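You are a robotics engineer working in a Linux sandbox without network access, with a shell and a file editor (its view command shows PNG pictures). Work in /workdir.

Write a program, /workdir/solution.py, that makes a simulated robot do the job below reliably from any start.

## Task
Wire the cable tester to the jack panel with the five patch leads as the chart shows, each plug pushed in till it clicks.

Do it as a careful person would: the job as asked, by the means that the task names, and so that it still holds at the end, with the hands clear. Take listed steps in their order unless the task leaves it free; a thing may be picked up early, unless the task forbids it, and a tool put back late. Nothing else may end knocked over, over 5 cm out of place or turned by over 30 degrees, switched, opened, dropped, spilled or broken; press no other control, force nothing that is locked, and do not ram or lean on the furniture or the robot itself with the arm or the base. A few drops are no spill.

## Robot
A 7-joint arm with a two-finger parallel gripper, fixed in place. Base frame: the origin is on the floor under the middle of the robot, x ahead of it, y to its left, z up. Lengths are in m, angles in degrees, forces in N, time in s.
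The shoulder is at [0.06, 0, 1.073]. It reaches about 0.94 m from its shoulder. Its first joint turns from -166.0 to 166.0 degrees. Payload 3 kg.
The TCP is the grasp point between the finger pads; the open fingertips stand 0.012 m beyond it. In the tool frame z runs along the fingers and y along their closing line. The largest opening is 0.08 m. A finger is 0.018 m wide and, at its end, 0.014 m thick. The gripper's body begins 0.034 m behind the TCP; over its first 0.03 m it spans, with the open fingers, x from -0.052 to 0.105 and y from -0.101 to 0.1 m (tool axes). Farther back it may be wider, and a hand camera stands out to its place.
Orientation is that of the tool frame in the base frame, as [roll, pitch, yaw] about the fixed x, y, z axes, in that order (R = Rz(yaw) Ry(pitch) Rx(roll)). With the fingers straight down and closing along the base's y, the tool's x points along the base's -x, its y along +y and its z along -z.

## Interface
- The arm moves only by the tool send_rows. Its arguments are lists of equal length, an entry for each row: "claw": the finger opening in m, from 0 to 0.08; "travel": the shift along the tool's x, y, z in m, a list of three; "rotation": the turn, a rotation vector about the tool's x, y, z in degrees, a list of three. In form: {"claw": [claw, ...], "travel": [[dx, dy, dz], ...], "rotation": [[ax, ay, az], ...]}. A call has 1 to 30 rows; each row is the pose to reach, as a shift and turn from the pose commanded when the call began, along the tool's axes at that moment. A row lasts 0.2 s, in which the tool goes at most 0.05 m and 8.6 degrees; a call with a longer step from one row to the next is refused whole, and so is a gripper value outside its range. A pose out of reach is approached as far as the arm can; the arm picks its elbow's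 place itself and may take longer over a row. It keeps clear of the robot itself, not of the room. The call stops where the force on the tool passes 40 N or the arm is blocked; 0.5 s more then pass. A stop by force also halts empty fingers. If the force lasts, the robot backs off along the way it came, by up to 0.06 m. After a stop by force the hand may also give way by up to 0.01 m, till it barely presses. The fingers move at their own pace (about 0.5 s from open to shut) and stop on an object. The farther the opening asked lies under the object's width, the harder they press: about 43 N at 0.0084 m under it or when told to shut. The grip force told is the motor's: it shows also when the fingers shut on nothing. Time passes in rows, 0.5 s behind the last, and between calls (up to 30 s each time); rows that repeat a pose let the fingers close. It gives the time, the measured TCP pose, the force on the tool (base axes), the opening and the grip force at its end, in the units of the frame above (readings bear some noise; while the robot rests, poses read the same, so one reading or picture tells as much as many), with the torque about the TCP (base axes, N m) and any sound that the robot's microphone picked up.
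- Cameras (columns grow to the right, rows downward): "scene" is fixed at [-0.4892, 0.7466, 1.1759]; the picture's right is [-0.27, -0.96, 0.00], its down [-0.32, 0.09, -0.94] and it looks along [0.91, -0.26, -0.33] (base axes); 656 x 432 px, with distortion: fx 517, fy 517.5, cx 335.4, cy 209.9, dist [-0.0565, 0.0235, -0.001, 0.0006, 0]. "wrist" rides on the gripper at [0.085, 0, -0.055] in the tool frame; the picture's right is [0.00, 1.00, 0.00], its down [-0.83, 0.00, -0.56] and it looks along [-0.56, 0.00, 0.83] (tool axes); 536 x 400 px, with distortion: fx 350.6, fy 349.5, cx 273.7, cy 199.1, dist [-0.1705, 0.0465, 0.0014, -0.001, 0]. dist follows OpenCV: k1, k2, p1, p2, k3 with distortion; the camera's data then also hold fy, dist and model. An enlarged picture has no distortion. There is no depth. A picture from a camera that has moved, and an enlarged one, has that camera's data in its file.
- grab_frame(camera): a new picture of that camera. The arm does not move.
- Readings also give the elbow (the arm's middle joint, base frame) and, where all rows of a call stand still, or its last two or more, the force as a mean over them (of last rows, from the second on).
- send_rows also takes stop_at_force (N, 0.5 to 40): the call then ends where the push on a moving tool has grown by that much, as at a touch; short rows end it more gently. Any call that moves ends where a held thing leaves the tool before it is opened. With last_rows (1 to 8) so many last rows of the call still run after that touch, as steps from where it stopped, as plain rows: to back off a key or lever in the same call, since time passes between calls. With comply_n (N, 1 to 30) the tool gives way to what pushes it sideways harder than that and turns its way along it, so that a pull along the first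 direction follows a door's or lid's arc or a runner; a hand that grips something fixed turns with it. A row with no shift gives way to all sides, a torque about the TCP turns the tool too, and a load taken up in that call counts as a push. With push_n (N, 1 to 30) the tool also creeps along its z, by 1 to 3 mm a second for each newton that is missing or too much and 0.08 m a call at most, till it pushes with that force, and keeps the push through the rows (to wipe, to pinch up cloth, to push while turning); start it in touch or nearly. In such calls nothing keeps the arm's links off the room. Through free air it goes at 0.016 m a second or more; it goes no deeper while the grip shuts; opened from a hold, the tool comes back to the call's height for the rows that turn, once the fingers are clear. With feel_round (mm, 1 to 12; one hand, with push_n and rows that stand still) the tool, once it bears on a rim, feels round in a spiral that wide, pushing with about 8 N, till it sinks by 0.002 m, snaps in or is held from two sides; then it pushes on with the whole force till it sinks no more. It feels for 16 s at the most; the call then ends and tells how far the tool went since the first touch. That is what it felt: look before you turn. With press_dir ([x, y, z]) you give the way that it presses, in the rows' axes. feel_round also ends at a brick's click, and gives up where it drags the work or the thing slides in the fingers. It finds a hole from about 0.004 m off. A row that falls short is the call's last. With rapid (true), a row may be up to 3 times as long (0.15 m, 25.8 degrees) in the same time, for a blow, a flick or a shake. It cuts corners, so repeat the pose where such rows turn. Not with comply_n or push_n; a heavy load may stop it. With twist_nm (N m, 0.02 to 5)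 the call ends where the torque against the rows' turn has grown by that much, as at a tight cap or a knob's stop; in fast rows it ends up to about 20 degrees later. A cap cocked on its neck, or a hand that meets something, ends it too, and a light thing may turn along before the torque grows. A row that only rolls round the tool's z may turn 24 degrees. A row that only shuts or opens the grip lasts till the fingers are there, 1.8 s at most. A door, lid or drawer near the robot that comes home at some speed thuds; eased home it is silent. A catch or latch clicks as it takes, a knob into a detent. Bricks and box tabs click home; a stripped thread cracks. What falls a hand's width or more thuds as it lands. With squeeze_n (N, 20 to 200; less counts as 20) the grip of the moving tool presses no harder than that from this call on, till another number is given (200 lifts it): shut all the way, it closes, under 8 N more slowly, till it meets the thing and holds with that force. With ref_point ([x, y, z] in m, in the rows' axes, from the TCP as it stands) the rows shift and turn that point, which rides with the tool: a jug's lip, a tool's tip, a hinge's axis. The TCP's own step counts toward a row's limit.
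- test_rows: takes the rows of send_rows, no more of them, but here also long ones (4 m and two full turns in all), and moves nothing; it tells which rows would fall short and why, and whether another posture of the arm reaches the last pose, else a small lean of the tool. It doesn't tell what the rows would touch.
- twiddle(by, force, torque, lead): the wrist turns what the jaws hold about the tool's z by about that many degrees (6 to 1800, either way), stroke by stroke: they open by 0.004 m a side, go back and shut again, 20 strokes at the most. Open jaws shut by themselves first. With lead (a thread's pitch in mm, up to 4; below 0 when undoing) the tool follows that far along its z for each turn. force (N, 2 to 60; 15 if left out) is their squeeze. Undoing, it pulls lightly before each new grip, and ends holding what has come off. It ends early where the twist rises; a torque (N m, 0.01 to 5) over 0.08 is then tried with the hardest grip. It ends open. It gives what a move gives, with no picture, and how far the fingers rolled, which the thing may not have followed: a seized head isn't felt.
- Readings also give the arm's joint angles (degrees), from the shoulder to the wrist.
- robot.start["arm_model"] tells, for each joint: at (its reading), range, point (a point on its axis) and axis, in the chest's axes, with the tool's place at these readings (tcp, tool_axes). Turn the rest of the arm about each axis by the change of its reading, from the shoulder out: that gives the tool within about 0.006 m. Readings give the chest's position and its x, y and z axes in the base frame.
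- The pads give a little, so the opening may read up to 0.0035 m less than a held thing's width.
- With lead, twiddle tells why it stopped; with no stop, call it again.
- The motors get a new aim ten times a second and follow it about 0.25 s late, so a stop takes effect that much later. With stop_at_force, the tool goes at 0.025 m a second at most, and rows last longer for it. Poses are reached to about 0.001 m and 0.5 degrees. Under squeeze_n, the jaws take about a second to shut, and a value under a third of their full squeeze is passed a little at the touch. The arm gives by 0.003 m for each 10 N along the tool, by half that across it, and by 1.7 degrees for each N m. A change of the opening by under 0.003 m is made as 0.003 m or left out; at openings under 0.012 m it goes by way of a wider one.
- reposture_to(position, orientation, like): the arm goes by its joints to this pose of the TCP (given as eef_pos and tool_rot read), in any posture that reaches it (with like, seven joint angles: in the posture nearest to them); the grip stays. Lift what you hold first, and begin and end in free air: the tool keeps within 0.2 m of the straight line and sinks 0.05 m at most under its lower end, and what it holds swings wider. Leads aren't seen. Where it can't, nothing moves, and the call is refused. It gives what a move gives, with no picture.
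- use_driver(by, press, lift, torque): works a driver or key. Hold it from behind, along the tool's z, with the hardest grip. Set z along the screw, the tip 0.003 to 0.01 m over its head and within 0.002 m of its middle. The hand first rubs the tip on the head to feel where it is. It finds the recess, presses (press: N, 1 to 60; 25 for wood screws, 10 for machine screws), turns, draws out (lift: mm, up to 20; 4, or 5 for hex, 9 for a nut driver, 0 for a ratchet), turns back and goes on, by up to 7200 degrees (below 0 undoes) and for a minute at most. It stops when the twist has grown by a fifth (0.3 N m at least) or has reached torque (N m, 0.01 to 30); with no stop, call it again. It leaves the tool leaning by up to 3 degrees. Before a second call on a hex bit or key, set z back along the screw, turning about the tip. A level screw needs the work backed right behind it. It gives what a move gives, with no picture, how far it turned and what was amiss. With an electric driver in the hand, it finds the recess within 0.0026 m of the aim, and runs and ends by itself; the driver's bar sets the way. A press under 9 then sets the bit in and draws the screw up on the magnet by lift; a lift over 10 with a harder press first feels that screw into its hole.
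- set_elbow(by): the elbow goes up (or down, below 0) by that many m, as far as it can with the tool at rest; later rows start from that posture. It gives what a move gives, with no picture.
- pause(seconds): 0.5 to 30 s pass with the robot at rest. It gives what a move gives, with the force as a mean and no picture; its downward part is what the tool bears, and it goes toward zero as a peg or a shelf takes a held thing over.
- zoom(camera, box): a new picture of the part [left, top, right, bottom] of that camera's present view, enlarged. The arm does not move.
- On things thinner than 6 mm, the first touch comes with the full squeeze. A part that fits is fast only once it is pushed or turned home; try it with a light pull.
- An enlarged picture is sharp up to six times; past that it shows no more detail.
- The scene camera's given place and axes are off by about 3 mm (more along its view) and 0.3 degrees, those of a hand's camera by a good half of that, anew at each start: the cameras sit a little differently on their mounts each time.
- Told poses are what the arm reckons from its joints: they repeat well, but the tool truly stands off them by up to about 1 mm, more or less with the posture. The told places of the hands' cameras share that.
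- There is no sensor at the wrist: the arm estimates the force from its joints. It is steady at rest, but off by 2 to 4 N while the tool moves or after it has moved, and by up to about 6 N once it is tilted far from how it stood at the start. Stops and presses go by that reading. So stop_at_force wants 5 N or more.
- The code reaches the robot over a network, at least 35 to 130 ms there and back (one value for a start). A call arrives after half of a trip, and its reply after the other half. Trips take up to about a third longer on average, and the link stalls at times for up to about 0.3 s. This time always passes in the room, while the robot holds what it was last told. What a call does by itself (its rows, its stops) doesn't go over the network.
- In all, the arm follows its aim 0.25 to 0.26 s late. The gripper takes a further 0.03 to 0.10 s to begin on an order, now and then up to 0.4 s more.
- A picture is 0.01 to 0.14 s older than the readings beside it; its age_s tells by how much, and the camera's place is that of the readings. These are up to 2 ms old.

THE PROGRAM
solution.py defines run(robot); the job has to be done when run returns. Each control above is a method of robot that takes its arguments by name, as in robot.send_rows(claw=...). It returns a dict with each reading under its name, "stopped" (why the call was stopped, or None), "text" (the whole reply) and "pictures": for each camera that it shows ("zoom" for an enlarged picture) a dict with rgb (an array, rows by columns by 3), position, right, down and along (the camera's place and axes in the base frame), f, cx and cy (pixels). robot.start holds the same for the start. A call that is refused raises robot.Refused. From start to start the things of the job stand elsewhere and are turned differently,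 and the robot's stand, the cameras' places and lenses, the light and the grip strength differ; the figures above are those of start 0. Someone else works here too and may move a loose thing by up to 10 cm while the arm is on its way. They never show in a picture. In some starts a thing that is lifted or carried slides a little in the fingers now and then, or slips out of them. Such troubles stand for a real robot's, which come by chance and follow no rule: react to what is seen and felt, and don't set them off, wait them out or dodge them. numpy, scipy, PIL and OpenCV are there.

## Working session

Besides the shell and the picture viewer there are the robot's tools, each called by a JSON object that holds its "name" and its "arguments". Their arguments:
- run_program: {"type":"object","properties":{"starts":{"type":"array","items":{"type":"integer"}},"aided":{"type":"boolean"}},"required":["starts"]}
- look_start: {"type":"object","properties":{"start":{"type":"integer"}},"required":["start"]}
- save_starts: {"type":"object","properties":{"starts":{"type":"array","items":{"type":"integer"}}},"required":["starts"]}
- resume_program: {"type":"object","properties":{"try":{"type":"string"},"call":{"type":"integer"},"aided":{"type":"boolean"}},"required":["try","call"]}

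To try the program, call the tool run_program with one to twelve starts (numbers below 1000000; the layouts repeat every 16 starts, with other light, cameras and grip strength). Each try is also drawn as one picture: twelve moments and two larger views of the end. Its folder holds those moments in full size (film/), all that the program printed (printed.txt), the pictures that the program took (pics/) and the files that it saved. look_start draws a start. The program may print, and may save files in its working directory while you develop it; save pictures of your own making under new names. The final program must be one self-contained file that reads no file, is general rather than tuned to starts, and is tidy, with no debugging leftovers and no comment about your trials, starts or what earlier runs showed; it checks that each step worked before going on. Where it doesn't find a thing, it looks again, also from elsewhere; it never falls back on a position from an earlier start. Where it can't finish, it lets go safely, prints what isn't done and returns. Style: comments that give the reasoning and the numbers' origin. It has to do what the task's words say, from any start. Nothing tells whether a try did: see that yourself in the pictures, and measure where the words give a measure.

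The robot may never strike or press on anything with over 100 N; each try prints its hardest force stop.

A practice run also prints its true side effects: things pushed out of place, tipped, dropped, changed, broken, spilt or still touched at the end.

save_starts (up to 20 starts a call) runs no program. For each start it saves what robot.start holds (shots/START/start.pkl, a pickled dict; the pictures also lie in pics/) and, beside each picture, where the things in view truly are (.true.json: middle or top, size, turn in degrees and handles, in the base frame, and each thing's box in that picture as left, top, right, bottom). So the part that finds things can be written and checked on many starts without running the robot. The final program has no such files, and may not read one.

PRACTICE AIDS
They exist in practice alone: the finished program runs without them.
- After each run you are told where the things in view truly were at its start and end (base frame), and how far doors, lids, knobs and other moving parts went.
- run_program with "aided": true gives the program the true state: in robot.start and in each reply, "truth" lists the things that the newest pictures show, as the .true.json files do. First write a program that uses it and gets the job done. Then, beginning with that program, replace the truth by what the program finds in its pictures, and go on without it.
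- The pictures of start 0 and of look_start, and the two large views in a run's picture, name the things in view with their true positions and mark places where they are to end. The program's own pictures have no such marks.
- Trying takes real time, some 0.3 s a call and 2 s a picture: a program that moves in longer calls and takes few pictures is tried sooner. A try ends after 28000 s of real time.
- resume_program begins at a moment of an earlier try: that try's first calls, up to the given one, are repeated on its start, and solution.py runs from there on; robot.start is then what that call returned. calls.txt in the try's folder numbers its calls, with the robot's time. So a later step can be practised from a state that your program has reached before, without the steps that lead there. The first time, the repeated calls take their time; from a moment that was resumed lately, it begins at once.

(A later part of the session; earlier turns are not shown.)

{"name": "run_program", "arguments": {"starts": [137,138,139,153,154,155,236,252,268,284,300,316]}}

```text
start 137: the program ran to its end; ended at 752 s after 366 calls; force stops 0; side effects: none; picture: runs/073_start137/film.png
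truly, at the start (base frame, m): red patch lead middle [0.567, 0.293, 0.743]; red patch plug middle [0.436, 0.326, 0.746], turned 64.0 degrees; red patch plug middle [0.463, 0.374, 0.746], turned 64.0 degrees; yellow patch lead middle [0.641, 0.198, 0.743]; yellow patch plug middle [0.509, 0.175, 0.746], turned 89.0 degrees; yellow patch plug middle [0.512, 0.232, 0.746], turned 84.0 degrees; white patch lead middle [0.379, -0.045, 0.743]; white patch plug middle [0.425, -0.17, 0.746], turned -172.0 degrees; white patch plug middle [0.37, -0.178, 0.746], turned -172.0 degrees; blue patch lead middle [0.563, -0.353, 0.743]; blue patch plug middle [0.462, -0.324, 0.746], turned 93.0 degrees; blue patch plug middle [0.458, -0.268, 0.746], turned 93.0 degrees; grey patch lead middle [0.635, -0.479, 0.743]; grey patch plug middle [0.506, -0.513, 0.746], turned 93.0 degrees; grey patch plug middle [0.503, -0.457, 0.746], turned 93.0 degrees
truly, at the end (base frame, m): red patch lead middle [0.433, -0.089, 0.776]; red patch plug middle [0.517, -0.256, 0.785], turned -90.0 degrees; red patch plug middle [0.517, 0.078, 0.785], turned -89.0 degrees; yellow patch lead middle [0.407, -0.018, 0.764]; yellow patch plug middle [0.517, 0.114, 0.785], turned -89.0 degrees; yellow patch plug middle [0.517, -0.147, 0.785], turned -92.0 degrees; white patch lead middle [0.395, -0.034, 0.758]; white patch plug middle [0.517, 0.042, 0.785], turned -90.0 degrees; white patch plug middle [0.517, -0.112, 0.785], turned -90.0 degrees; blue patch lead middle [0.423, -0.133, 0.768]; blue patch plug middle [0.517, 0.006, 0.785], turned -89.0 degrees; blue patch plug middle [0.517, -0.292, 0.785], turned -91.0 degrees; grey patch lead middle [0.396, -0.108, 0.758]; grey patch plug middle [0.517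, -0.03, 0.785], turned -89.0 degrees; grey patch plug middle [0.517, -0.184, 0.785], turned -91.0 degrees
All five leads are wired as the chart shows.

start 138: the program ran to its end; ended at 1020 s after 477 calls; force stops 0; side effects: none; picture: runs/073_start138/film.png
truly, at the start (base frame, m): red patch lead middle [0.69, 0.298, 0.743]; red patch plug middle [0.557, 0.284, 0.746], turned 84.0 degrees; red patch plug middle [0.563, 0.34, 0.746], turned 84.0 degrees; yellow patch lead middle [0.544, 0.114, 0.743]; yellow patch plug middle [0.435, 0.046, 0.746], turned 63.0 degrees; yellow patch plug middle [0.461, 0.096, 0.746], turned 63.0 degrees; white patch lead middle [0.378, -0.084, 0.743]; white patch plug middle [0.476, -0.174, 0.746], turned -145.0 degrees; white patch plug middle [0.431, -0.206, 0.746], turned -145.0 degrees; blue patch lead middle [0.593, -0.395, 0.743]; blue patch plug middle [0.485, -0.447, 0.746], turned 120.0 degrees; blue patch plug middle [0.457, -0.399, 0.746], turned 120.0 degrees; grey patch lead middle [0.515, -0.484, 0.743]; grey patch plug middle [0.407, -0.491, 0.746], turned 110.0 degrees; grey patch plug middle [0.388, -0.438, 0.746], turned 109.0 degrees
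truly, at the end (base frame, m): red patch lead middle [0.427, -0.13, 0.769]; red patch plug middle [0.517, -0.306, 0.785], turned -91.0 degrees; red patch plug middle [0.517, 0.028, 0.785], turned -89.0 degrees; yellow patch lead middle [0.437, -0.074, 0.77]; yellow patch plug middle [0.517, -0.198, 0.785], turned -91.0 degrees; yellow patch plug middle [0.517, 0.064, 0.785], turned -89.0 degrees; white patch lead middle [0.4, -0.1, 0.758]; white patch plug middle [0.517, -0.008, 0.785], turned -90.0 degrees; white patch plug middle [0.517, -0.162, 0.785], turned -90.0 degrees; blue patch lead middle [0.419, -0.185, 0.766]; blue patch plug middle [0.517, -0.044, 0.785], turned -89.0 degrees; blue patch plug middle [0.517, -0.342, 0.785], turned -90.0 degrees; grey patch lead middle [0.408, -0.13, 0.758]; grey patch plug middle [0.517, -0.08, 0.785], turned -89.0 degrees; grey patch plug middle [0.517, -0.234, 0.785], turned -90.0 degrees
Trying again, as the blue plug slipped out of the fingers.
Trying again, as the fingers did not get down beside the yellow plug.
All five leads are wired as the chart shows.

start 139: the program ran to its end; ended at 789 s after 364 calls; force stops 0; side effects: none; picture: runs/073_start139/film.png
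truly, at the start (base frame, m): red patch lead middle [0.624, 0.246, 0.744]; red patch plug middle [0.493, 0.214, 0.747], turned 95.0 degrees; red patch plug middle [0.495, 0.269, 0.746], turned 92.0 degrees; yellow patch lead middle [0.63, 0.208, 0.745]; yellow patch plug middle [0.539, 0.118, 0.746], turned 119.0 degrees; yellow patch plug middle [0.504, 0.155, 0.746], turned 124.0 degrees; white patch lead middle [0.558, -0.052, 0.743]; white patch plug middle [0.56, -0.186, 0.746], turned 169.0 degrees; white patch plug middle [0.505, -0.175, 0.746], turned 169.0 degrees; blue patch lead middle [0.632, -0.338, 0.744]; blue patch plug middle [0.532, -0.322, 0.746], turned 104.0 degrees; blue patch plug middle [0.518, -0.267, 0.746], turned 104.0 degrees; grey patch lead middle [0.653, -0.438, 0.743]; grey patch plug middle [0.525, -0.473, 0.746], turned 94.0 degrees; grey patch plug middle [0.522, -0.418, 0.746], turned 94.0 degrees
truly, at the end (base frame, m): red patch lead middle [0.533, -0.09, 0.778]; red patch plug middle [0.617, 0.078, 0.785], turned 91.0 degrees; red patch plug middle [0.617, -0.256, 0.785], turned 90.0 degrees; yellow patch lead middle [0.507, -0.018, 0.764]; yellow patch plug middle [0.617, 0.114, 0.785], turned -89.0 degrees; yellow patch plug middle [0.617, -0.148, 0.785], turned -91.0 degrees; white patch lead middle [0.509, -0.031, 0.758]; white patch plug middle [0.617, -0.112, 0.785], turned -91.0 degrees; white patch plug middle [0.617, 0.042, 0.785], turned -89.0 degrees; blue patch lead middle [0.521, -0.134, 0.767]; blue patch plug middle [0.617, 0.006, 0.785], turned -89.0 degrees; blue patch plug middle [0.617, -0.292, 0.785], turned -90.0 degrees; grey patch lead middle [0.51, -0.11, 0.759]; grey patch plug middle [0.617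, -0.184, 0.785], turned -90.0 degrees; grey patch plug middle [0.617, -0.03, 0.785], turned -90.0 degrees
All five leads are wired as the chart shows.

start 153: the program ran to its end; ended at 786 s after 372 calls; force stops 0; side effects: none; picture: runs/073_start153/film.png
truly, at the start (base frame, m): red patch lead middle [0.567, 0.293, 0.743]; red patch plug middle [0.436, 0.326, 0.746], turned 64.0 degrees; red patch plug middle [0.463, 0.374, 0.746], turned 64.0 degrees; yellow patch lead middle [0.641, 0.198, 0.743]; yellow patch plug middle [0.509, 0.175, 0.746], turned 89.0 degrees; yellow patch plug middle [0.512, 0.232, 0.746], turned 84.0 degrees; white patch lead middle [0.379, -0.045, 0.743]; white patch plug middle [0.425, -0.17, 0.746], turned -172.0 degrees; white patch plug middle [0.37, -0.178, 0.746], turned -172.0 degrees; blue patch lead middle [0.563, -0.353, 0.743]; blue patch plug middle [0.462, -0.324, 0.746], turned 93.0 degrees; blue patch plug middle [0.458, -0.268, 0.746], turned 93.0 degrees; grey patch lead middle [0.635, -0.479, 0.743]; grey patch plug middle [0.506, -0.513, 0.746], turned 93.0 degrees; grey patch plug middle [0.503, -0.457, 0.746], turned 93.0 degrees
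truly, at the end (base frame, m): red patch lead middle [0.428, -0.089, 0.771]; red patch plug middle [0.517, -0.256, 0.785], turned -91.0 degrees; red patch plug middle [0.517, 0.078, 0.785], turned -89.0 degrees; yellow patch lead middle [0.407, -0.017, 0.764]; yellow patch plug middle [0.517, 0.114, 0.785], turned -90.0 degrees; yellow patch plug middle [0.517, -0.148, 0.785], turned -91.0 degrees; white patch lead middle [0.395, -0.037, 0.758]; white patch plug middle [0.517, 0.041, 0.785], turned -89.0 degrees; white patch plug middle [0.517, -0.112, 0.785], turned -90.0 degrees; blue patch lead middle [0.431, -0.122, 0.768]; blue patch plug middle [0.517, 0.006, 0.785], turned -89.0 degrees; blue patch plug middle [0.517, -0.292, 0.785], turned -91.0 degrees; grey patch lead middle [0.396, -0.107, 0.758]; grey patch plug middle [0.517, -0.03, 0.785], turned -90.0 degrees; grey patch plug middle [0.517, -0.184, 0.785], turned -91.0 degrees
All five leads are wired as the chart shows.

start 154: the program ran to its end; ended at 963 s after 461 calls; force stops 0; side effects: none; picture: runs/073_start154/film.png
truly, at the start (base frame, m): red patch lead middle [0.69, 0.298, 0.743]; red patch plug middle [0.557, 0.284, 0.746], turned 84.0 degrees; red patch plug middle [0.563, 0.34, 0.746], turned 84.0 degrees; yellow patch lead middle [0.544, 0.114, 0.743]; yellow patch plug middle [0.435, 0.046, 0.746], turned 63.0 degrees; yellow patch plug middle [0.461, 0.096, 0.746], turned 63.0 degrees; white patch lead middle [0.378, -0.084, 0.743]; white patch plug middle [0.476, -0.174, 0.746], turned -145.0 degrees; white patch plug middle [0.431, -0.206, 0.746], turned -145.0 degrees; blue patch lead middle [0.593, -0.395, 0.743]; blue patch plug middle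 [0.485, -0.447, 0.746], turned 120.0 degrees; blue patch plug middle [0.457, -0.399, 0.746], turned 120.0 degrees; grey patch lead middle [0.515, -0.484, 0.743]; grey patch plug middle [0.407, -0.491, 0.746], turned 110.0 degrees; grey patch plug middle [0.388, -0.438, 0.746], turned 109.0 degrees
truly, at the end (base frame, m): red patch lead middle [0.429, -0.141, 0.772]; red patch plug middle [0.517, -0.306, 0.785], turned -90.0 degrees; red patch plug middle [0.517, 0.028, 0.785], turned -89.0 degrees; yellow patch lead middle [0.43, -0.071, 0.769]; yellow patch plug middle [0.517, -0.198, 0.785], turned -90.0 degrees; yellow patch plug middle [0.517, 0.063, 0.785], turned -89.0 degrees; white patch lead middle [0.396, -0.095, 0.76]; white patch plug middle [0.517, -0.008, 0.785], turned -89.0 degrees; white patch plug middle [0.517, -0.162, 0.785], turned -90.0 degrees; blue patch lead middle [0.429, -0.169, 0.767]; blue patch plug middle [0.517, -0.044, 0.785], turned -89.0 degrees; blue patch plug middle [0.517, -0.342, 0.785], turned -91.0 degrees; grey patch lead middle [0.409, -0.127, 0.759]; grey patch plug middle [0.517, -0.08, 0.785], turned -89.0 degrees; grey patch plug middle [0.517, -0.234, 0.785], turned -90.0 degrees
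Trying again, as the fingers did not get down beside the yellow plug.
Trying again, as the fingers did not get down beside the yellow plug.
All five leads are wired as the chart shows.

start 155: the program ran to its end; ended at 810 s after 369 calls; force stops 0; side effects: none; picture: runs/073_start155/film.png
truly, at the start (base frame, m): red patch lead middle [0.624, 0.246, 0.744]; red patch plug middle [0.493, 0.214, 0.747], turned 95.0 degrees; red patch plug middle [0.495, 0.269, 0.746], turned 92.0 degrees; yellow patch lead middle [0.63, 0.208, 0.745]; yellow patch plug middle [0.539, 0.118, 0.746], turned 119.0 degrees; yellow patch plug middle [0.504, 0.155, 0.746], turned 124.0 degrees; white patch lead middle [0.558, -0.052, 0.743]; white patch plug middle [0.56, -0.186, 0.746], turned 169.0 degrees; white patch plug middle [0.505, -0.175, 0.746], turned 169.0 degrees; blue patch lead middle [0.632, -0.338, 0.744]; blue patch plug middle [0.532, -0.322, 0.746], turned 104.0 degrees; blue patch plug middle [0.518, -0.267, 0.746], turned 104.0 degrees; grey patch lead middle [0.653, -0.438, 0.743]; grey patch plug middle [0.525, -0.473, 0.746], turned 94.0 degrees; grey patch plug middle [0.522, -0.418, 0.746], turned 94.0 degrees
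truly, at the end (base frame, m): red patch lead middle [0.533, -0.09, 0.777]; red patch plug middle [0.617, 0.078, 0.785], turned 90.0 degrees; red patch plug middle [0.617, -0.256, 0.785], turned 90.0 degrees; yellow patch lead middle [0.507, -0.019, 0.764]; yellow patch plug middle [0.617, 0.114, 0.785], turned -90.0 degrees; yellow patch plug middle [0.617, -0.148, 0.785], turned -91.0 degrees; white patch lead middle [0.509, -0.031, 0.757]; white patch plug middle [0.617, -0.112, 0.785], turned -91.0 degrees; white patch plug middle [0.617, 0.042, 0.785], turned -89.0 degrees; blue patch lead middle [0.521, -0.134, 0.767]; blue patch plug middle [0.617, 0.006, 0.785], turned -90.0 degrees; blue patch plug middle [0.617, -0.292, 0.785], turned -90.0 degrees; grey patch lead middle [0.51, -0.11, 0.759]; grey patch plug middle [0.617, -0.184, 0.785], turned -91.0 degrees; grey patch plug middle [0.617, -0.03, 0.785], turned -89.0 degrees
All five leads are wired as the chart shows.

start 236: the program ran to its end; ended at 1712 s after 721 calls; force stops 5, the hardest at 60 N; side effects: none; picture: runs/073_start236/film.png
truly, at the start (base frame, m): red patch lead middle [0.264, 0.462, 0.743]; red patch plug middle [0.171, 0.367, 0.746], turned 124.0 degrees; red patch plug middle [0.14, 0.413, 0.746], turned 123.0 degrees; yellow patch lead middle [0.37, 0.394, 0.811]; yellow patch plug middle [0.341, 0.312, 0.747], turned 133.0 degrees; yellow patch plug middle [0.303, 0.353, 0.748], turned 133.0 degrees; white patch lead middle [0.396, 0.23, 0.743]; white patch plug middle [0.512, 0.156, 0.746], turned -154.0 degrees; white patch plug middle [0.462, 0.131, 0.746], turned -154.0 degrees; blue patch lead middle [0.724, 0.062, 0.743]; blue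 patch plug middle [0.657, -0.051, 0.746], turned 141.0 degrees; blue patch plug middle [0.614, -0.016, 0.746], turned 141.0 degrees; grey patch lead middle [0.848, -0.069, 0.743]; grey patch plug middle [0.748, -0.158, 0.746], turned 120.0 degrees; grey patch plug middle [0.721, -0.109, 0.746], turned 120.0 degrees
truly, at the end (base frame, m): red patch lead middle [0.436, 0.168, 0.761]; red patch plug middle [0.382, 0.35, 0.785], turned -44.0 degrees; red patch plug middle [0.618, 0.114, 0.785], turned -45.0 degrees; yellow patch lead middle [0.406, 0.248, 0.766]; yellow patch plug middle [0.541, 0.19, 0.785], turned 135.0 degrees; yellow patch plug middle [0.356, 0.376, 0.785], turned -44.0 degrees; white patch lead middle [0.392, 0.197, 0.76]; white patch plug middle [0.516, 0.216, 0.785], turned -45.0 degrees; white patch plug middle [0.407, 0.325, 0.785], turned -45.0 degrees; blue patch lead middle [0.462, 0.128, 0.761]; blue patch plug middle [0.433, 0.299, 0.785], turned -45.0 degrees; blue patch plug middle [0.643, 0.089, 0.785], turned -45.0 degrees; grey patch lead middle [0.434, 0.142, 0.764]; grey patch plug middle [0.567, 0.165, 0.785], turned -45.0 degrees; grey patch plug middle [0.458, 0.274, 0.785], turned -45.0 degrees
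Trying again, as the hand has caught on something.
Trying again, as the hand has caught on something.
Trying again, as the hand has caught on something.
Trying again, as the hand has caught on something.
Trying again, as the hand has caught on something.
Trying again, as the fingers did not get down beside the yellow plug.
Trying again, as the yellow plug lies on its side.
All five leads are wired as the chart shows.

start 252: the program ran to its end; ended at 955 s after 455 calls; force stops 2, the hardest at 40 N; side effects: none; picture: runs/073_start252/film.png
truly, at the start (base frame, m): red patch lead middle [0.264, 0.462, 0.743]; red patch plug middle [0.171, 0.367, 0.746], turned 124.0 degrees; red patch plug middle [0.14, 0.413, 0.746], turned 123.0 degrees; yellow patch lead middle [0.37, 0.394, 0.811]; yellow patch plug middle [0.341, 0.312, 0.747], turned 133.0 degrees; yellow patch plug middle [0.303, 0.353, 0.748], turned 133.0 degrees; white patch lead middle [0.396, 0.23, 0.743]; white patch plug middle [0.512, 0.156, 0.746], turned -154.0 degrees; white patch plug middle [0.462, 0.131, 0.746], turned -154.0 degrees; blue patch lead middle [0.724, 0.062, 0.743]; blue patch plug middle [0.657, -0.051, 0.746], turned 141.0 degrees; blue patch plug middle [0.614, -0.016, 0.746], turned 141.0 degrees; grey patch lead middle [0.848, -0.069, 0.743]; grey patch plug middle [0.748, -0.158, 0.746], turned 120.0 degrees; grey patch plug middle [0.721, -0.109, 0.746], turned 120.0 degrees
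truly, at the end (base frame, m): red patch lead middle [0.438, 0.166, 0.765]; red patch plug middle [0.382, 0.35, 0.785], turned -44.0 degrees; red patch plug middle [0.617, 0.114, 0.785], turned -46.0 degrees; yellow patch lead middle [0.418, 0.246, 0.775]; yellow patch plug middle [0.541, 0.19, 0.785], turned -45.0 degrees; yellow patch plug middle [0.356, 0.376, 0.785], turned -45.0 degrees; white patch lead middle [0.389, 0.175, 0.755]; white patch plug middle [0.407, 0.325, 0.785], turned -46.0 degrees; white patch plug middle [0.516, 0.216, 0.785], turned -46.0 degrees; blue patch lead middle [0.465, 0.123, 0.763]; blue patch plug middle [0.432, 0.299, 0.785], turned -45.0 degrees; blue patch plug middle [0.643, 0.089, 0.785], turned -45.0 degrees; grey patch lead middle [0.432, 0.147, 0.763]; grey patch plug middle [0.567, 0.165, 0.785], turned -45.0 degrees; grey patch plug middle [0.458, 0.274, 0.785], turned -45.0 degrees
Trying again, as the yellow plug lies on its side.
All five leads are wired as the chart shows.

start 268: the program ran to its end; ended at 1849 s after 729 calls; force stops 0; side effects: none; picture: runs/073_start268/film.png
truly, at the start (base frame, m): red patch lead middle [0.264, 0.462, 0.743]; red patch plug middle [0.171, 0.367, 0.746], turned 124.0 degrees; red patch plug middle [0.14, 0.413, 0.746], turned 123.0 degrees; yellow patch lead middle [0.37, 0.395, 0.811]; yellow patch plug middle [0.341, 0.312, 0.747], turned 133.0 degrees; yellow patch plug middle [0.303, 0.353, 0.748], turned 133.0 degrees; white patch lead middle [0.396, 0.23, 0.743]; white patch plug middle [0.512, 0.156, 0.746], turned -154.0 degrees; white patch plug middle [0.462, 0.131, 0.746], turned -154.0 degrees; blue patch lead middle [0.724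, 0.062, 0.743]; blue patch plug middle [0.657, -0.051, 0.746], turned 141.0 degrees; blue patch plug middle [0.614, -0.015, 0.746], turned 141.0 degrees; grey patch lead middle [0.848, -0.069, 0.743]; grey patch plug middle [0.748, -0.158, 0.746], turned 120.0 degrees; grey patch plug middle [0.721, -0.109, 0.746], turned 120.0 degrees
truly, at the end (base frame, m): red patch lead middle [0.439, 0.17, 0.769]; red patch plug middle [0.617, 0.114, 0.785], turned -46.0 degrees; red patch plug middle [0.381, 0.35, 0.785], turned -45.0 degrees; yellow patch lead middle [0.382, 0.206, 0.762]; yellow patch plug middle [0.541, 0.191, 0.785], turned -46.0 degrees; yellow patch plug middle [0.356, 0.375, 0.785], turned 136.0 degrees; white patch lead middle [0.373, 0.138, 0.742]; white patch plug middle [0.508, 0.193, 0.747], turned -86.0 degrees; white patch plug middle [0.47, 0.177, 0.747], turned -79.0 degrees; blue patch lead middle [0.464, 0.124, 0.762]; blue patch plug middle [0.433, 0.299, 0.785], turned -44.0 degrees; blue patch plug middle [0.643, 0.089, 0.785], turned -46.0 degrees; grey patch lead middle [0.432, 0.127, 0.759]; grey patch plug middle [0.458, 0.274, 0.785], turned -45.0 degrees; grey patch plug middle [0.567, 0.165, 0.785], turned -45.0 degrees
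Trying again, as the yellow plug lies on its side.
Trying again, as the yellow plug lies on its side.
Trying again, as the grey plug slipped out of the fingers.
Trying again, as the white plug cannot be gripped where it lies.
Trying again, as the white plug cannot be gripped where it lies.
Trying again, as the white plug cannot be gripped where it lies.
Trying again, as no lead is in sight that could be taken.
Trying again, as no lead is in sight that could be taken.
Giving up, as no lead is in sight that could be taken.
Not done: the white lead is not in the tester.
Not done: the white lead is not in the panel.

start 284: the program ran to its end; ended at 1405 s after 548 calls; force stops 1, the hardest at 50 N; side effects: none; picture: runs/073_start284/film.png
truly, at the start (base frame, m): red patch lead middle [0.264, 0.462, 0.743]; red patch plug middle [0.171, 0.367, 0.746], turned 124.0 degrees; red patch plug middle [0.14, 0.413, 0.746], turned 123.0 degrees; yellow patch lead middle [0.37, 0.394, 0.811]; yellow patch plug middle [0.341, 0.312, 0.747], turned 133.0 degrees; yellow patch plug middle [0.303, 0.353, 0.748], turned 133.0 degrees; white patch lead middle [0.396, 0.23, 0.743]; white patch plug middle [0.512, 0.156, 0.746], turned -154.0 degrees; white patch plug middle [0.462, 0.131, 0.746], turned -154.0 degrees; blue patch lead middle [0.724, 0.062, 0.743]; blue patch plug middle [0.657, -0.051, 0.746], turned 141.0 degrees; blue patch plug middle [0.614, -0.016, 0.746], turned 141.0 degrees; grey patch lead middle [0.848, -0.069, 0.743]; grey patch plug middle [0.748, -0.158, 0.746], turned 120.0 degrees; grey patch plug middle [0.721, -0.109, 0.746], turned 120.0 degrees
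truly, at the end (base frame, m): red patch lead middle [0.437, 0.173, 0.768]; red patch plug middle [0.618, 0.114, 0.785], turned -45.0 degrees; red patch plug middle [0.382, 0.35, 0.785], turned -44.0 degrees; yellow patch lead middle [0.407, 0.196, 0.763]; yellow patch plug middle [0.356, 0.376, 0.785], turned -44.0 degrees; yellow patch plug middle [0.541, 0.19, 0.785], turned -45.0 degrees; white patch lead middle [0.44, 0.197, 0.758]; white patch plug middle [0.516, 0.216, 0.785], turned -45.0 degrees; white patch plug middle [0.407, 0.325, 0.785], turned -45.0 degrees; blue patch lead middle [0.466, 0.123, 0.762]; blue patch plug middle [0.433, 0.299, 0.785], turned -44.0 degrees; blue patch plug middle [0.643, 0.089, 0.785], turned -45.0 degrees; grey patch lead middle [0.427, 0.145, 0.766]; grey patch plug middle [0.566, 0.165, 0.785], turned -46.0 degrees; grey patch plug middle [0.458, 0.274, 0.785], turned -45.0 degrees
Trying again, as the fingers did not get down beside the yellow plug.
Trying again, as the hand has caught on something.
Trying again, as the white plug is not where it was.
All five leads are wired as the chart shows.

start 300: the program ran to its end; ended at 1236 s after 495 calls; force stops 1, the hardest at 57 N; side effects: none; picture: runs/073_start300/film.png
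truly, at the start (base frame, m): red patch lead middle [0.264, 0.462, 0.743]; red patch plug middle [0.171, 0.367, 0.746], turned 124.0 degrees; red patch plug middle [0.14, 0.413, 0.746], turned 123.0 degrees; yellow patch lead middle [0.37, 0.394, 0.811]; yellow patch plug middle [0.341, 0.312, 0.747], turned 133.0 degrees; yellow patch plug middle [0.303, 0.353, 0.748], turned 133.0 degrees; white patch lead middle [0.396, 0.23, 0.743]; white patch plug middle [0.512, 0.156, 0.746], turned -154.0 degrees; white patch plug middle [0.462, 0.131, 0.746], turned -154.0 degrees; blue patch lead middle [0.724, 0.062, 0.743]; blue patch plug middle [0.657, -0.051, 0.746], turned 141.0 degrees; blue patch plug middle [0.614, -0.016, 0.746], turned 141.0 degrees; grey patch lead middle [0.848, -0.069, 0.743]; grey patch plug middle [0.748, -0.158, 0.746], turned 120.0 degrees; grey patch plug middle [0.721, -0.109, 0.746], turned 120.0 degrees
truly, at the end (base frame, m): red patch lead middle [0.436, 0.173, 0.77]; red patch plug middle [0.617, 0.114, 0.785], turned -46.0 degrees; red patch plug middle [0.382, 0.35, 0.785], turned -44.0 degrees; yellow patch lead middle [0.409, 0.195, 0.762]; yellow patch plug middle [0.356, 0.376, 0.785], turned -45.0 degrees; yellow patch plug middle [0.541, 0.19, 0.785], turned -45.0 degrees; white patch lead middle [0.415, 0.166, 0.76]; white patch plug middle [0.407, 0.325, 0.785], turned -45.0 degrees; white patch plug middle [0.516, 0.216, 0.785], turned -46.0 degrees; blue patch lead middle [0.465, 0.123, 0.763]; blue patch plug middle [0.433, 0.299, 0.785], turned -44.0 degrees; blue patch plug middle [0.643, 0.089, 0.785], turned -45.0 degrees; grey patch lead middle [0.425, 0.146, 0.768]; grey patch plug middle [0.566, 0.165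, 0.785], turned -46.0 degrees; grey patch plug middle [0.458, 0.274, 0.785], turned -45.0 degrees
Trying again, as the hand has caught on something.
Trying again, as the fingers did not get down beside the white plug.
All five leads are wired as the chart shows.

start 316: the program ran to its end; ended at 1268 s after 603 calls; force stops 1, the hardest at 40 N; side effects: none; picture: runs/073_start316/film.png
truly, at the start (base frame, m): red patch lead middle [0.264, 0.462, 0.743]; red patch plug middle [0.171, 0.367, 0.746], turned 124.0 degrees; red patch plug middle [0.14, 0.413, 0.746], turned 123.0 degrees; yellow patch lead middle [0.37, 0.394, 0.811]; yellow patch plug middle [0.341, 0.312, 0.747], turned 133.0 degrees; yellow patch plug middle [0.303, 0.353, 0.748], turned 133.0 degrees; white patch lead middle [0.396, 0.23, 0.743]; white patch plug middle [0.512, 0.156, 0.746], turned -154.0 degrees; white patch plug middle [0.462, 0.131, 0.746], turned -154.0 degrees; blue patch lead middle [0.724, 0.062, 0.743]; blue patch plug middle [0.657, -0.051, 0.746], turned 141.0 degrees; blue patch plug middle [0.614, -0.016, 0.746], turned 141.0 degrees; grey patch lead middle [0.848, -0.069, 0.743]; grey patch plug middle [0.748, -0.158, 0.746], turned 120.0 degrees; grey patch plug middle [0.721, -0.109, 0.746], turned 120.0 degrees
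truly, at the end (base frame, m): red patch lead middle [0.443, 0.175, 0.772]; red patch plug middle [0.618, 0.114, 0.785], turned -46.0 degrees; red patch plug middle [0.382, 0.35, 0.785], turned -44.0 degrees; yellow patch lead middle [0.401, 0.226, 0.763]; yellow patch plug middle [0.541, 0.191, 0.785], turned -47.0 degrees; yellow patch plug middle [0.356, 0.376, 0.785], turned -44.0 degrees; white patch lead middle [0.402, 0.168, 0.759]; white patch plug middle [0.407, 0.325, 0.785], turned -45.0 degrees; white patch plug middle [0.516, 0.216, 0.785], turned -46.0 degrees; blue patch lead middle [0.464, 0.124, 0.764]; blue patch plug middle [0.433, 0.299, 0.785], turned -44.0 degrees; blue patch plug middle [0.643, 0.089, 0.785], turned -45.0 degrees; grey patch lead middle [0.43, 0.145, 0.763]; grey patch plug middle [0.567, 0.165, 0.785], turned -45.0 degrees; grey patch plug middle [0.458, 0.274, 0.785], turned -45.0 degrees
Trying again, as the yellow plug lies on its side.
Trying again, as the yellow plug lies on its side.
Trying again, as the yellow plug lies on its side.
All five leads are wired as the chart shows.
```

```bash
cd /workdir && for s in 236 284 300 252 316; do echo "=== $s"; grep -B4 -A1 "passed" runs/073_start$s/log.txt | grep -v "end;" | sed -e 's/the force on the tool passed its limit at/LIMIT/; s/(the readings are from after the stop); the commanded pose is now//' | cut -c1-200 ; done
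```

```text
=== 236
[255s #26 c125]  close white sc 0.94 moved [-0.7  0.3]
[255s #26 c125]  take white 0 25 skew 15  twist -71
[270s #26 c132]   w 0.014 F 40.2 dz 2.1 [-100,-37,136,153,16,0,80]
[270s #26 c132]  lay panel 1.0 0.25
[270s #26 c133] STOPPED send_rows [] stopped in row 9: LIMIT 47 N  [5.6, 8.6, -11.3] [0.4562, 0.1307, 0.8534]
[273s #26 c133] PRINT Trying again, as the hand has caught on something.
--
[276s #26 c136] STOPPED send_rows ['stop_at_force'] stopped in row 5: the force on the tool changed by as much as was asked; the commanded pose now lies on the row's line, as far alo [0.6, 1.0, 0.3] [
[281s #26 c138]   short [ 2. -0. 10.] 1 [-46,-34,81,157,8,29,82]
[282s #26 c139]  UNHOOK
[286s #26 c141]   short [  2.  -7. -12.] -2 [-58,-28,93,158,7,20,83]
[312s #26 c162] STOPPED send_rows [] stopped in row 3: LIMIT 45 N  [-1.6, 8.3, -8.5] [0.4877, 0.1443, 0.8722]
[313s #26 c162] PRINT Trying again, as the hand has caught on something.
[313s #26 c162]  UNHOOK
[338s #26 c185] STOPPED send_rows [] stopped in row 3: LIMIT 60 N  [-2.6, 8.1, -8.9] [0.4996, 0.1558, 0.8709]
[340s #26 c185] PRINT Trying again, as the hand has caught on something.
[340s #26 c185]  UNHOOK
[365s #26 c208] STOPPED send_rows [] stopped in row 3: LIMIT 58 N  [-1.8, 10.0, -9.1] [0.4976, 0.1653, 0.8701]
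[366s #26 c208] PRINT Trying again, as the hand has caught on something.
[366s #26 c208]  UNHOOK
[368s #26 c211] HEARD ['heard: pop']
[407s #26 c218] STOPPED reposture_to ['position', 'orientation', 'like'] LIMIT 48 N  the measured one [1.5, -2.3, -1.3] [0.605, -0.0275, 1.1087]
[407s #26 c218] HEARD ['heard: thud']
--
[1669s #88 c704]   push 30 1 False [ 0.1  0.3 -0.1] [44,25,-2,132,133,2,-135] 
[1698s #88 c712]   push 30 1 False [0.1 0.1 0.1] [-16,33,39,137,55,-10,-86] 
[1712s #91 c721] survey 3 seated yT yP wT wP rT rP bT bP gT gP  | 
[1712s #91 c721] PRINT All five leads are wired as the chart shows.
=== 284
[354s #26 c168]  close white sc 0.8 moved [2.  0.7]
[354s #26 c168]  take white 180 -25 skew -15 cord twist 76
[364s #26 c175]   w 0.0031 F 32.8 dz -0.1 [45,26,-23,142,81,35,-151]
[366s #26 c176]  set down [-138, -164, -28]
[370s #26 c180] STOPPED send_rows [] stopped in row 5: LIMIT 50 N  [2.0, 1.9, -1.1] [0.4378, 0.113, 0.8944]
[371s #26 c180] PRINT Trying again, as the hand has caught on something.
--
[1361s #73 c531]   push 30 1 False [0.1 0.2 0.1] [42,25,0,131,133,1,-135] 
[1392s #73 c539]   push 30 1 False [0.1 0.  0.2] [-15,32,38,137,55,-9,-86] 
[1405s #76 c548] survey 3 seated yT yP wT wP bT bP rT rP gT gP  | 
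[1405s #76 c548] PRINT All five leads are wired as the chart shows.
=== 300
[274s #26 c138]  take white 180 -25 skew -15 cord twist 74
[287s #26 c145]   w 0.0031 F 36.3 dz 0.2 [39,26,-20,140,81,33,-149]
[289s #26 c146]   short [-1. -7.  2.] -1 [36,15,-26,146,65,36,-142]
[289s #26 c146]  set down [-135, -214, -28]
[294s #26 c150] STOPPED send_rows [] stopped in row 4: LIMIT 57 N  [3.1, 0.0, -2.8] [0.4741, 0.0917, 0.8515]
[295s #26 c150] PRINT Trying again, as the hand has caught on something.
--
[1192s #65 c477]   push 30 1 False [ 0.1 -0.   0. ] [-7,35,48,148,47,-27,-64] 
[1221s #65 c485]   push 30 1 False [ 0.1 -0.1  0.1] [-18,32,38,140,37,-9,-70] 
[1236s #68 c495] survey 3 seated yT yP wP wT bT bP rT rP gT gP  | 
[1236s #68 c495] PRINT All five leads are wired as the chart shows.
=== 252
[396s #36 c197]  take yellow 0 25 skew 0  twist 22
[407s #36 c204]   w 0.0122 F 37.0 dz 0.6 [58,33,-32,136,119,23,-123]
[410s #36 c206]  take yellow 0 25 skew 0  twist 23 roll 20.0
[413s #36 c211] STOPPED send_rows ['stop_at_force'] stopped in row 9: the force on the tool changed by as much as was asked; the commanded pose now lies on the row's line, as far alo [0.4, 2.9, -0.9] 
[418s #36 c214] STOPPED send_rows [] stopped in row 1: LIMIT 40 N  [0.3, 3.6, 0.1] [0.5071, 0.1462, 0.763]
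[419s #36 c214]   w 0.0122 F 36.7 dz 1.3 [49,31,-32,137,96,42,-104]
--
[498s #39 c251]   push 30 4 True [23.8  0.6  0.7] [-12,30,33,144,18,-11,-49] 
[513s #42 c261] survey 3 seated wP wT yP  | r[-150,196]h163 r[-139,252]h167 y[-168,33]h139 b[-108,-386]h-174 b[-102,-442]h-172 g[-98,-529]h165 g[-112,-582]h165
[527s #43 c265]  close yellow sc 0.81 moved [-0.8 -0.7]
[527s #43 c265]  take yellow 0 25 skew 0  twist 139
[538s #43 c274] STOPPED send_rows [] stopped in row 1: LIMIT 40 N  [1.0, 3.1, 3.9] [0.2815, 0.2388, 0.7569]
[539s #43 c274]   w 0.0138 F 37.0 dz -0.2 [29,19,13,152,20,32,-163]
--
[926s #67 c440]   w 0.0135 F 37.6 dz 0.1 [104,26,-31,146,117,27,-140]
[939s #67 c445]   push 30 4 True [21.9  1.1  2.4] [68,37,-46,132,94,31,-100] 
[955s #70 c455] survey 3 seated wP wT yP yT rT rP bT bP gT gP  | 
[955s #70 c455] PRINT All five leads are wired as the chart shows.
=== 316
[366s #31 c174]  take yellow 0 25 skew 0  twist 44
[376s #31 c181]   w 0.0122 F 36.8 dz 0.4 [8,22,34,153,134,10,-185]
[380s #31 c183]  take yellow 0 25 skew 0  twist 44 roll 20.0
[393s #31 c191]   w 0.0122 F 36.3 dz 0.7 [9,18,29,158,76,24,-123]
[393s #31 c192] STOPPED send_rows [] stopped in row 1: LIMIT 40 N  [1.3, 0.0, 0.0] [0.2832, 0.228, 0.7636]
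[395s #31 c193]  take yellow 0 25 skew 0  twist 43 roll -20.0
--
[1240s #85 c590]   w 0.0137 F 36.9 dz 0.1 [115,29,-39,147,117,31,-136]
[1252s #85 c593]   push 30 4 True [24.3 -0.6  1.7] [73,40,-51,132,98,34,-101] 
[1268s #88 c603] survey 3 seated yP yT wP wT bT bP rT rP gT gP  | 
[1268s #88 c603] PRINT All five leads are wired as the chart shows.
```

```bash
cd /workdir && grep -v "  w 0\| short \|REFUSED" runs/073_start268/log.txt | cut -c1-210
```

```text
[27s #9 c22] survey 3 seated  | r[-146,197]h167 r[-135,251]h167 y[-62,92]h-178 y[-65,37]h178 b[-111,-386]h-174 b[-105,-442]h-174 w[-111,-173]h-107 w[-58,-191]h-109 g[-101,-528]h165 g[-116,-582]h165
[41s #10 c25]  close yellow sc 0.9 moved [ 2.7 -0.4]
[41s #10 c25]  take yellow 180 0 skew 15  twist 10
[52s #10 c32]  set down [-135, 41, -26]
[67s #13 c43] survey 3 seated  | r[-146,197]h167 r[-135,251]h169 y[-67,92]h174 y[-135,48]h178 b[-111,-386]h-174 b[-106,-442]h-172 w[-111,-174]h-109 w[-58,-192]h-109 g[-101,-528]h165 g[-116,-582]h165
[85s #14 c47]  close yellow sc 0.91 moved [-0.5 -0.5]
[85s #14 c47]  take yellow 0 25 skew -30  twist 144
[94s #14 c53]  lay tester -1.0 0.34
[114s #14 c59] STOPPED send_rows ['push_n', 'feel_round', 'press_dir'] stopped in row 3: it sank and bears again, or is held from two sides; the commanded pose is now the measured one [-4.8, -3.0, 0.7] [0.3523,
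[121s #14 c59]   push 30 4 True [26.7 -0.2 -0.1] [35,28,28,146,53,-21,-42] 
[138s #17 c69] survey 3 seated yT  | r[-135,251]h167 r[-146,197]h167 y[-59,-227]h180 b[-111,-386]h-174 b[-106,-441]h-174 w[-58,-196]h-109 w[-109,-186]h-103 g[-101,-528]h165 g[-115,-582]h165
[138s #17 c69]  UNPLUG yellow tester
[159s #17 c75] HEARD ['heard: pop']
[161s #17 c75]  lay panel 1 0.28
[194s #17 c87]   push 30 4 True [22.1 -1.2  1.8] [-49,49,55,134,-93,20,35] 
[210s #20 c97] survey 3 seated yP  | r[-147,196]h169 r[-135,252]h167 y[-128,-9]h49 b[-112,-386]h-174 b[-106,-442]h-174 w[-58,-194]h-109 w[-110,-185]h-105 g[-100,-528]h165 g[-116,-582]h165
[224s #21 c100]  close yellow sc 0.94 moved [0.8 0.7]
[224s #21 c100]  take yellow 0 0 skew 0 cord twist 80
[236s #21 c109]  set down [-183, 4, -31]
[252s #24 c120] survey 3 seated yP  | r[-147,197]h169 r[-135,251]h167 y[-167,3]h47 b[-111,-386]h-174 b[-105,-442]h-172 w[-58,-193]h-107 w[-110,-185]h-103 g[-100,-528]h165 g[-115,-582]h165
[265s #25 c123]  close yellow sc 0.92 moved [ 1.5 -0.1]
[265s #25 c123]  take yellow 0 25 skew -30  twist 19
[283s #25 c133]  take yellow 0 25 skew -30  twist 20 roll 20.0
[294s #25 c138] STOPPED send_rows ['stop_at_force'] stopped in row 9: the force on the tool changed by as much as was asked; the commanded pose now lies on the row's line, as far alo [0.3, -4.7, 5.6] [0.2967, 0
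[305s #25 c144]  take yellow 0 25 skew -30  twist 18 roll -20.0
[310s #25 c152]  take yellow 0 25 skew -30  twist 19
[331s #25 c160] PRINT Trying again, as the yellow plug lies on its side.
[347s #28 c170] survey 3 seated yP  | r[-146,196]h169 r[-134,251]h167 y[-172,-4]h49 b[-111,-386]h-174 b[-106,-441]h-174 w[-110,-186]h-105 w[-58,-195]h-107 g[-100,-528]h165 g[-116,-582]h165
[347s #28 c170]  UNPLUG yellow panel
[367s #28 c176] HEARD ['heard: pop']
[370s #28 c176]  lay tester 1 0.28
[396s #28 c184]   push 30 4 True [24.3 -0.2  2.7] [11,27,29,138,-110,10,98] 
[412s #31 c194] survey 3 seated yT  | r[-145,196]h169 r[-135,251]h167 y[-115,272]h54 b[-111,-386]h-174 b[-106,-441]h-174 w[-107,-187]h-107 w[-58,-195]h-109 g[-101,-528]h165 g[-117,-581]h165
[429s #32 c198]  close yellow sc 0.91 moved [1.  1.4]
[429s #32 c198]  take yellow 0 25 skew 15  twist 30
[443s #32 c207]  take yellow 0 25 skew 15  twist 30 roll 20.0
[457s #32 c218]  take yellow 0 25 skew 15  twist 29 roll -20.0
[475s #32 c231] PRINT Trying again, as the yellow plug lies on its side.
[492s #35 c241] survey 3 seated yT  | r[-142,195]h169 r[-136,237]h174 y[-121,260]h64 b[-111,-386]h-174 b[-105,-442]h-174 w[-58,-194]h-109 w[-107,-186]h-107 g[-101,-528]h165 g[-116,-582]h165
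[492s #35 c241]  UNPLUG yellow tester
[513s #35 c247] HEARD ['heard: pop']
[516s #35 c247]  lay panel -1 0.28
[542s #35 c255]   push 30 4 True [23.3 -0.1  0.6] [6,28,23,132,91,-2,-112] 
[555s #38 c264] survey 3 seated yP  | r[-146,196]h165 r[-137,237]h174 y[-67,-428]h161 b[-111,-386]h-174 b[-105,-441]h-173 w[-58,-194]h-109 w[-107,-186]h-107 g[-101,-528]h165 g[-116,-582]h165
[555s #38 c264]  UNPLUG yellow panel
[579s #38 c270] HEARD ['heard: pop']
[581s #38 c270]  lay panel 1 0.31
[606s #38 c278]   push 30 4 True [22.3 -0.2  0.5] [26,25,2,133,94,6,-110] 
[617s #41 c286] survey 3 seated yP  | r[-146,196]h165 r[-137,237]h174 y[-130,26]h52 b[-111,-385]h-174 b[-106,-442]h-172 w[-107,-186]h-105 w[-58,-194]h-109 g[-102,-528]h165 g[-117,-582]h165
[629s #42 c289]  close yellow sc 0.91 moved [ 1.5 -0.2]
[629s #42 c289]  take yellow 0 0 skew 0 cord twist 102
[641s #42 c297]  set down [-174, -27, -31]
[656s #45 c308] survey 3 seated yP  | r[-146,196]h165 r[-137,237]h174 y[-165,26]h96 b[-111,-385]h-174 b[-105,-442]h-172 w[-107,-187]h-105 w[-58,-195]h-107 g[-101,-528]h165 g[-115,-582]h165
[672s #46 c312]  close yellow sc 0.92 moved [ 0.5 -0.6]
[672s #46 c312]  take yellow 0 25 skew 0  twist 90
[701s #46 c323]   push 30 4 False [19.4 -0.6  5.6] [82,26,-19,133,133,0,-112] it sank and bears again, or is held from two sides; 
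[711s #46 c328]   push 30 6 False [20.2  0.7  3.4] [84,27,-21,133,132,1,-110] it sank and bears again, or is held from two sides; 
[719s #46 c333]   push 30 6 True [26.8 -0.9  1.1] [94,29,-31,133,140,6,-116] 
[737s #49 c343] survey 3 seated yP yT  | r[-146,196]h165 r[-137,237]h174 b[-111,-385]h-174 b[-106,-442]h-174 w[-57,-193]h-107 w[-107,-187]h-107 g[-102,-528]h165 g[-117,-582]h165
[751s #50 c346]  close white sc 0.84 moved [1.  0.3]
[751s #50 c346]  take white 0 0 skew 0 cord twist -33
[764s #50 c354]  set down [-148, -117, -31]
[781s #53 c365] survey 3 seated yP yT  | r[-137,237]h174 r[-145,196]h165 b[-110,-385]h-174 b[-105,-441]h-174 w[-125,-207]h-90 w[-58,-198]h-92 g[-101,-528]h165 g[-116,-582]h165
[796s #54 c369]  close white sc 0.73 moved [-0.5  0.5]
[796s #54 c369]  take white 0 0 skew 60 cord twist 21
[813s #54 c378]  set down [-192, -129, -31]
[869s #61 c400] survey 7 seated yP yT  | r[-137,237]h174 r[-146,196]h165 b[-111,-385]h-174 b[-105,-441]h-174 g[-101,-529]h165 g[-116,-583]h165
[896s #62 c404]  close blue sc 0.95 moved [-1.5  0.7]
[896s #62 c404]  take blue 0 25 skew 15  twist -110
[906s #62 c411]  lay tester -1.0 0.28
[939s #62 c421]   push 30 4 True [25.6 -0.4  2. ] [41,25,6,130,129,-4,-129] 
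[992s #69 c440] survey 7 seated yP yT bT  | r[-146,196]h165 r[-137,237]h174 b[-114,-290]h-56 w[-75,-149]h-32 g[-117,-584]h165 g[-101,-530]h165
[1011s #70 c443]  close blue sc 0.94 moved [ 0.9 -0.6]
[1011s #70 c443]  take blue 0 25 skew 0  twist -19
[1033s #70 c454]   push 30 4 True [23.3 -0.2  1.6] [-48,49,46,124,-64,14,0] 
[1084s #77 c474] survey 7 seated yP yT bT bP  | r[-146,196]h165 r[-137,237]h174 w[-76,-149]h-32 g[-101,-529]h165 g[-116,-583]h165
[1110s #78 c478]  close grey sc 0.9 moved [-0.8 -1.3]
[1110s #78 c478]  take grey 0 25 skew 30  twist -107
[1120s #78 c485]  lay panel -1.0 0.28
[1120s #78 c486] STOPPED send_rows [] stopped in row 13: the held thing left the tool; the commanded pose is now the measured one [0.4, -0.9, 1.1] [0.7422, -0.152, 0.9675]
[1120s #78 c486] HEARD ['heard: thud']
[1123s #78 c486] PRINT Trying again, as the grey plug slipped out of the fingers.
[1168s #85 c502] survey 7 seated yP yT bT bP  | r[-147,196]h165 r[-137,237]h174 w[-73,-149]h-32 g[-139,-596]h178 g[-129,-513]h167
[1190s #86 c505]  close white sc 0.74 moved [-1.5  0.3]
[1190s #86 c505] PRINT Trying again, as the white plug cannot be gripped where it lies.
[1232s #93 c521] survey 7 seated yP yT bT bP  | r[-146,196]h165 r[-137,237]h174 w[-74,-148]h-32 g[-128,-513]h167 g[-139,-595]h176
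[1261s #94 c526]  close grey sc 0.88 moved [-1.  -1.1]
[1261s #94 c526]  take grey 0 25 skew 15  twist -107
[1272s #94 c533]  lay tester -1.0 0.31
[1305s #94 c542]   push 30 4 True [24.3  0.1  1.4] [27,26,16,130,121,-7,-126] 
[1358s #101 c561] survey 7 seated yP yT bT bP gT  | r[-146,196]h165 r[-137,237]h174 w[-73,-149]h-32 g[-108,-354]h-62
[1379s #102 c564]  close grey sc 0.89 moved [0.5 0.9]
[1379s #102 c564]  take grey 0 25 skew 0  twist -20
[1401s #102 c576]   push 30 4 True [24.3 -0.2  1.8] [-27,35,31,134,-66,2,17] 
[1455s #109 c596] survey 7 seated yP yT bT bP gT gP  | r[-146,196]h165 r[-137,237]h174 w[-74,-150]h-32
[1480s #110 c600]  close white sc 0.76 moved [-0.7  0.2]
[1480s #110 c600] PRINT Trying again, as the white plug cannot be gripped where it lies.
[1534s #117 c620] survey 7 seated yP yT bT bP gT gP  | r[-146,196]h165 r[-137,237]h174 w[-75,-150]h-32
[1557s #118 c623]  close red sc 0.93 moved [ 0.6 -0.4]
[1557s #118 c623]  take red 0 25 skew 0  twist 140
[1566s #118 c629]  lay panel -1.0 0.22
[1596s #118 c638]   push 30 4 True [23.9  0.7  3.5] [19,29,-4,126,74,14,-101] 
[1645s #125 c658] survey 7 seated yP yT bT bP gT gP rP  | r[-106,-512]h-53 w[-75,-150]h-32
[1667s #126 c661]  close red sc 0.92 moved [0.6 0.8]
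[1667s #126 c661]  take red 0 25 skew -30  twist -27
[1692s #126 c673]   push 30 4 True [26.3 -0.1  0.7] [33,25,21,151,31,-20,-27] 
[1718s #131 c686] survey 5 seated yP yT bT bP gT gP rP rT  | w[-76,-149]h-36 w[-109,-121]h165
[1735s #132 c689]  close white sc 0.66 moved [-0.6  0.9]
[1735s #132 c689] PRINT Trying again, as the white plug cannot be gripped where it lies.
[1758s #137 c701] survey 5 seated yP yT bT bP gT gP rP rT  | w[-39,-162]h-43 w[-75,-149]h-36
[1758s #137 c701] PRINT Trying again, as no lead is in sight that could be taken.
[1794s #142 c713] survey 5 seated yP yT bT bP gT gP rP rT  | w[-38,-162]h-41 w[-75,-149]h-36
[1794s #142 c713] PRINT Trying again, as no lead is in sight that could be taken.
[1849s #149 c729] survey 7 seated yP yT bT bP gT gP rP rT  | w[-76,-148]h-36
[1849s #149 c729] PRINT Giving up, as no lead is in sight that could be taken.
[1849s #149 c729] PRINT Not done: the white lead is not in the tester.
[1849s #149 c729] PRINT Not done: the white lead is not in the panel.
[1849s #149 c729] end; real 2478 cpu 583 repostures 67 {'stopped in row #: it sank and bears again, or is held from two sides; the commanded pose i': 14, 'stopped in row #: the force on the tool changed by as m
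```

```bash
cd /workdir && cat dev/show.py && python dev/show.py 3 073/268:8 073/268:48 073/268:50 073/268:54 073/268:56 073/268:132
```

```text
# show.py cols run:n[:c] ...   (c = centre crop x2)
import sys,pickle,glob,cv2,numpy as np
cols=int(sys.argv[1]);ims=[]
for a in sys.argv[2:]:
    run,n,*c=a.split(':');run=run.replace('/','_start')
    im=pickle.load(open(glob.glob(f'/workdir/runs/{run}/{int(n):03d}_L.pkl')[0],'rb'))['rgb'].copy()
    if c: im=cv2.resize(im[100:300,140:408],(536,400),interpolation=cv2.INTER_CUBIC)
    cv2.putText(im,a,(5,20),0,.7,(255,0,255),2);ims.append(im)
while len(ims)%cols: ims.append(ims[0]*0)
cv2.imwrite('/workdir/pics/t.png',np.vstack([np.hstack(ims[i:i+cols]) for i in range(0,len(ims),cols)])[...,::-1])
```

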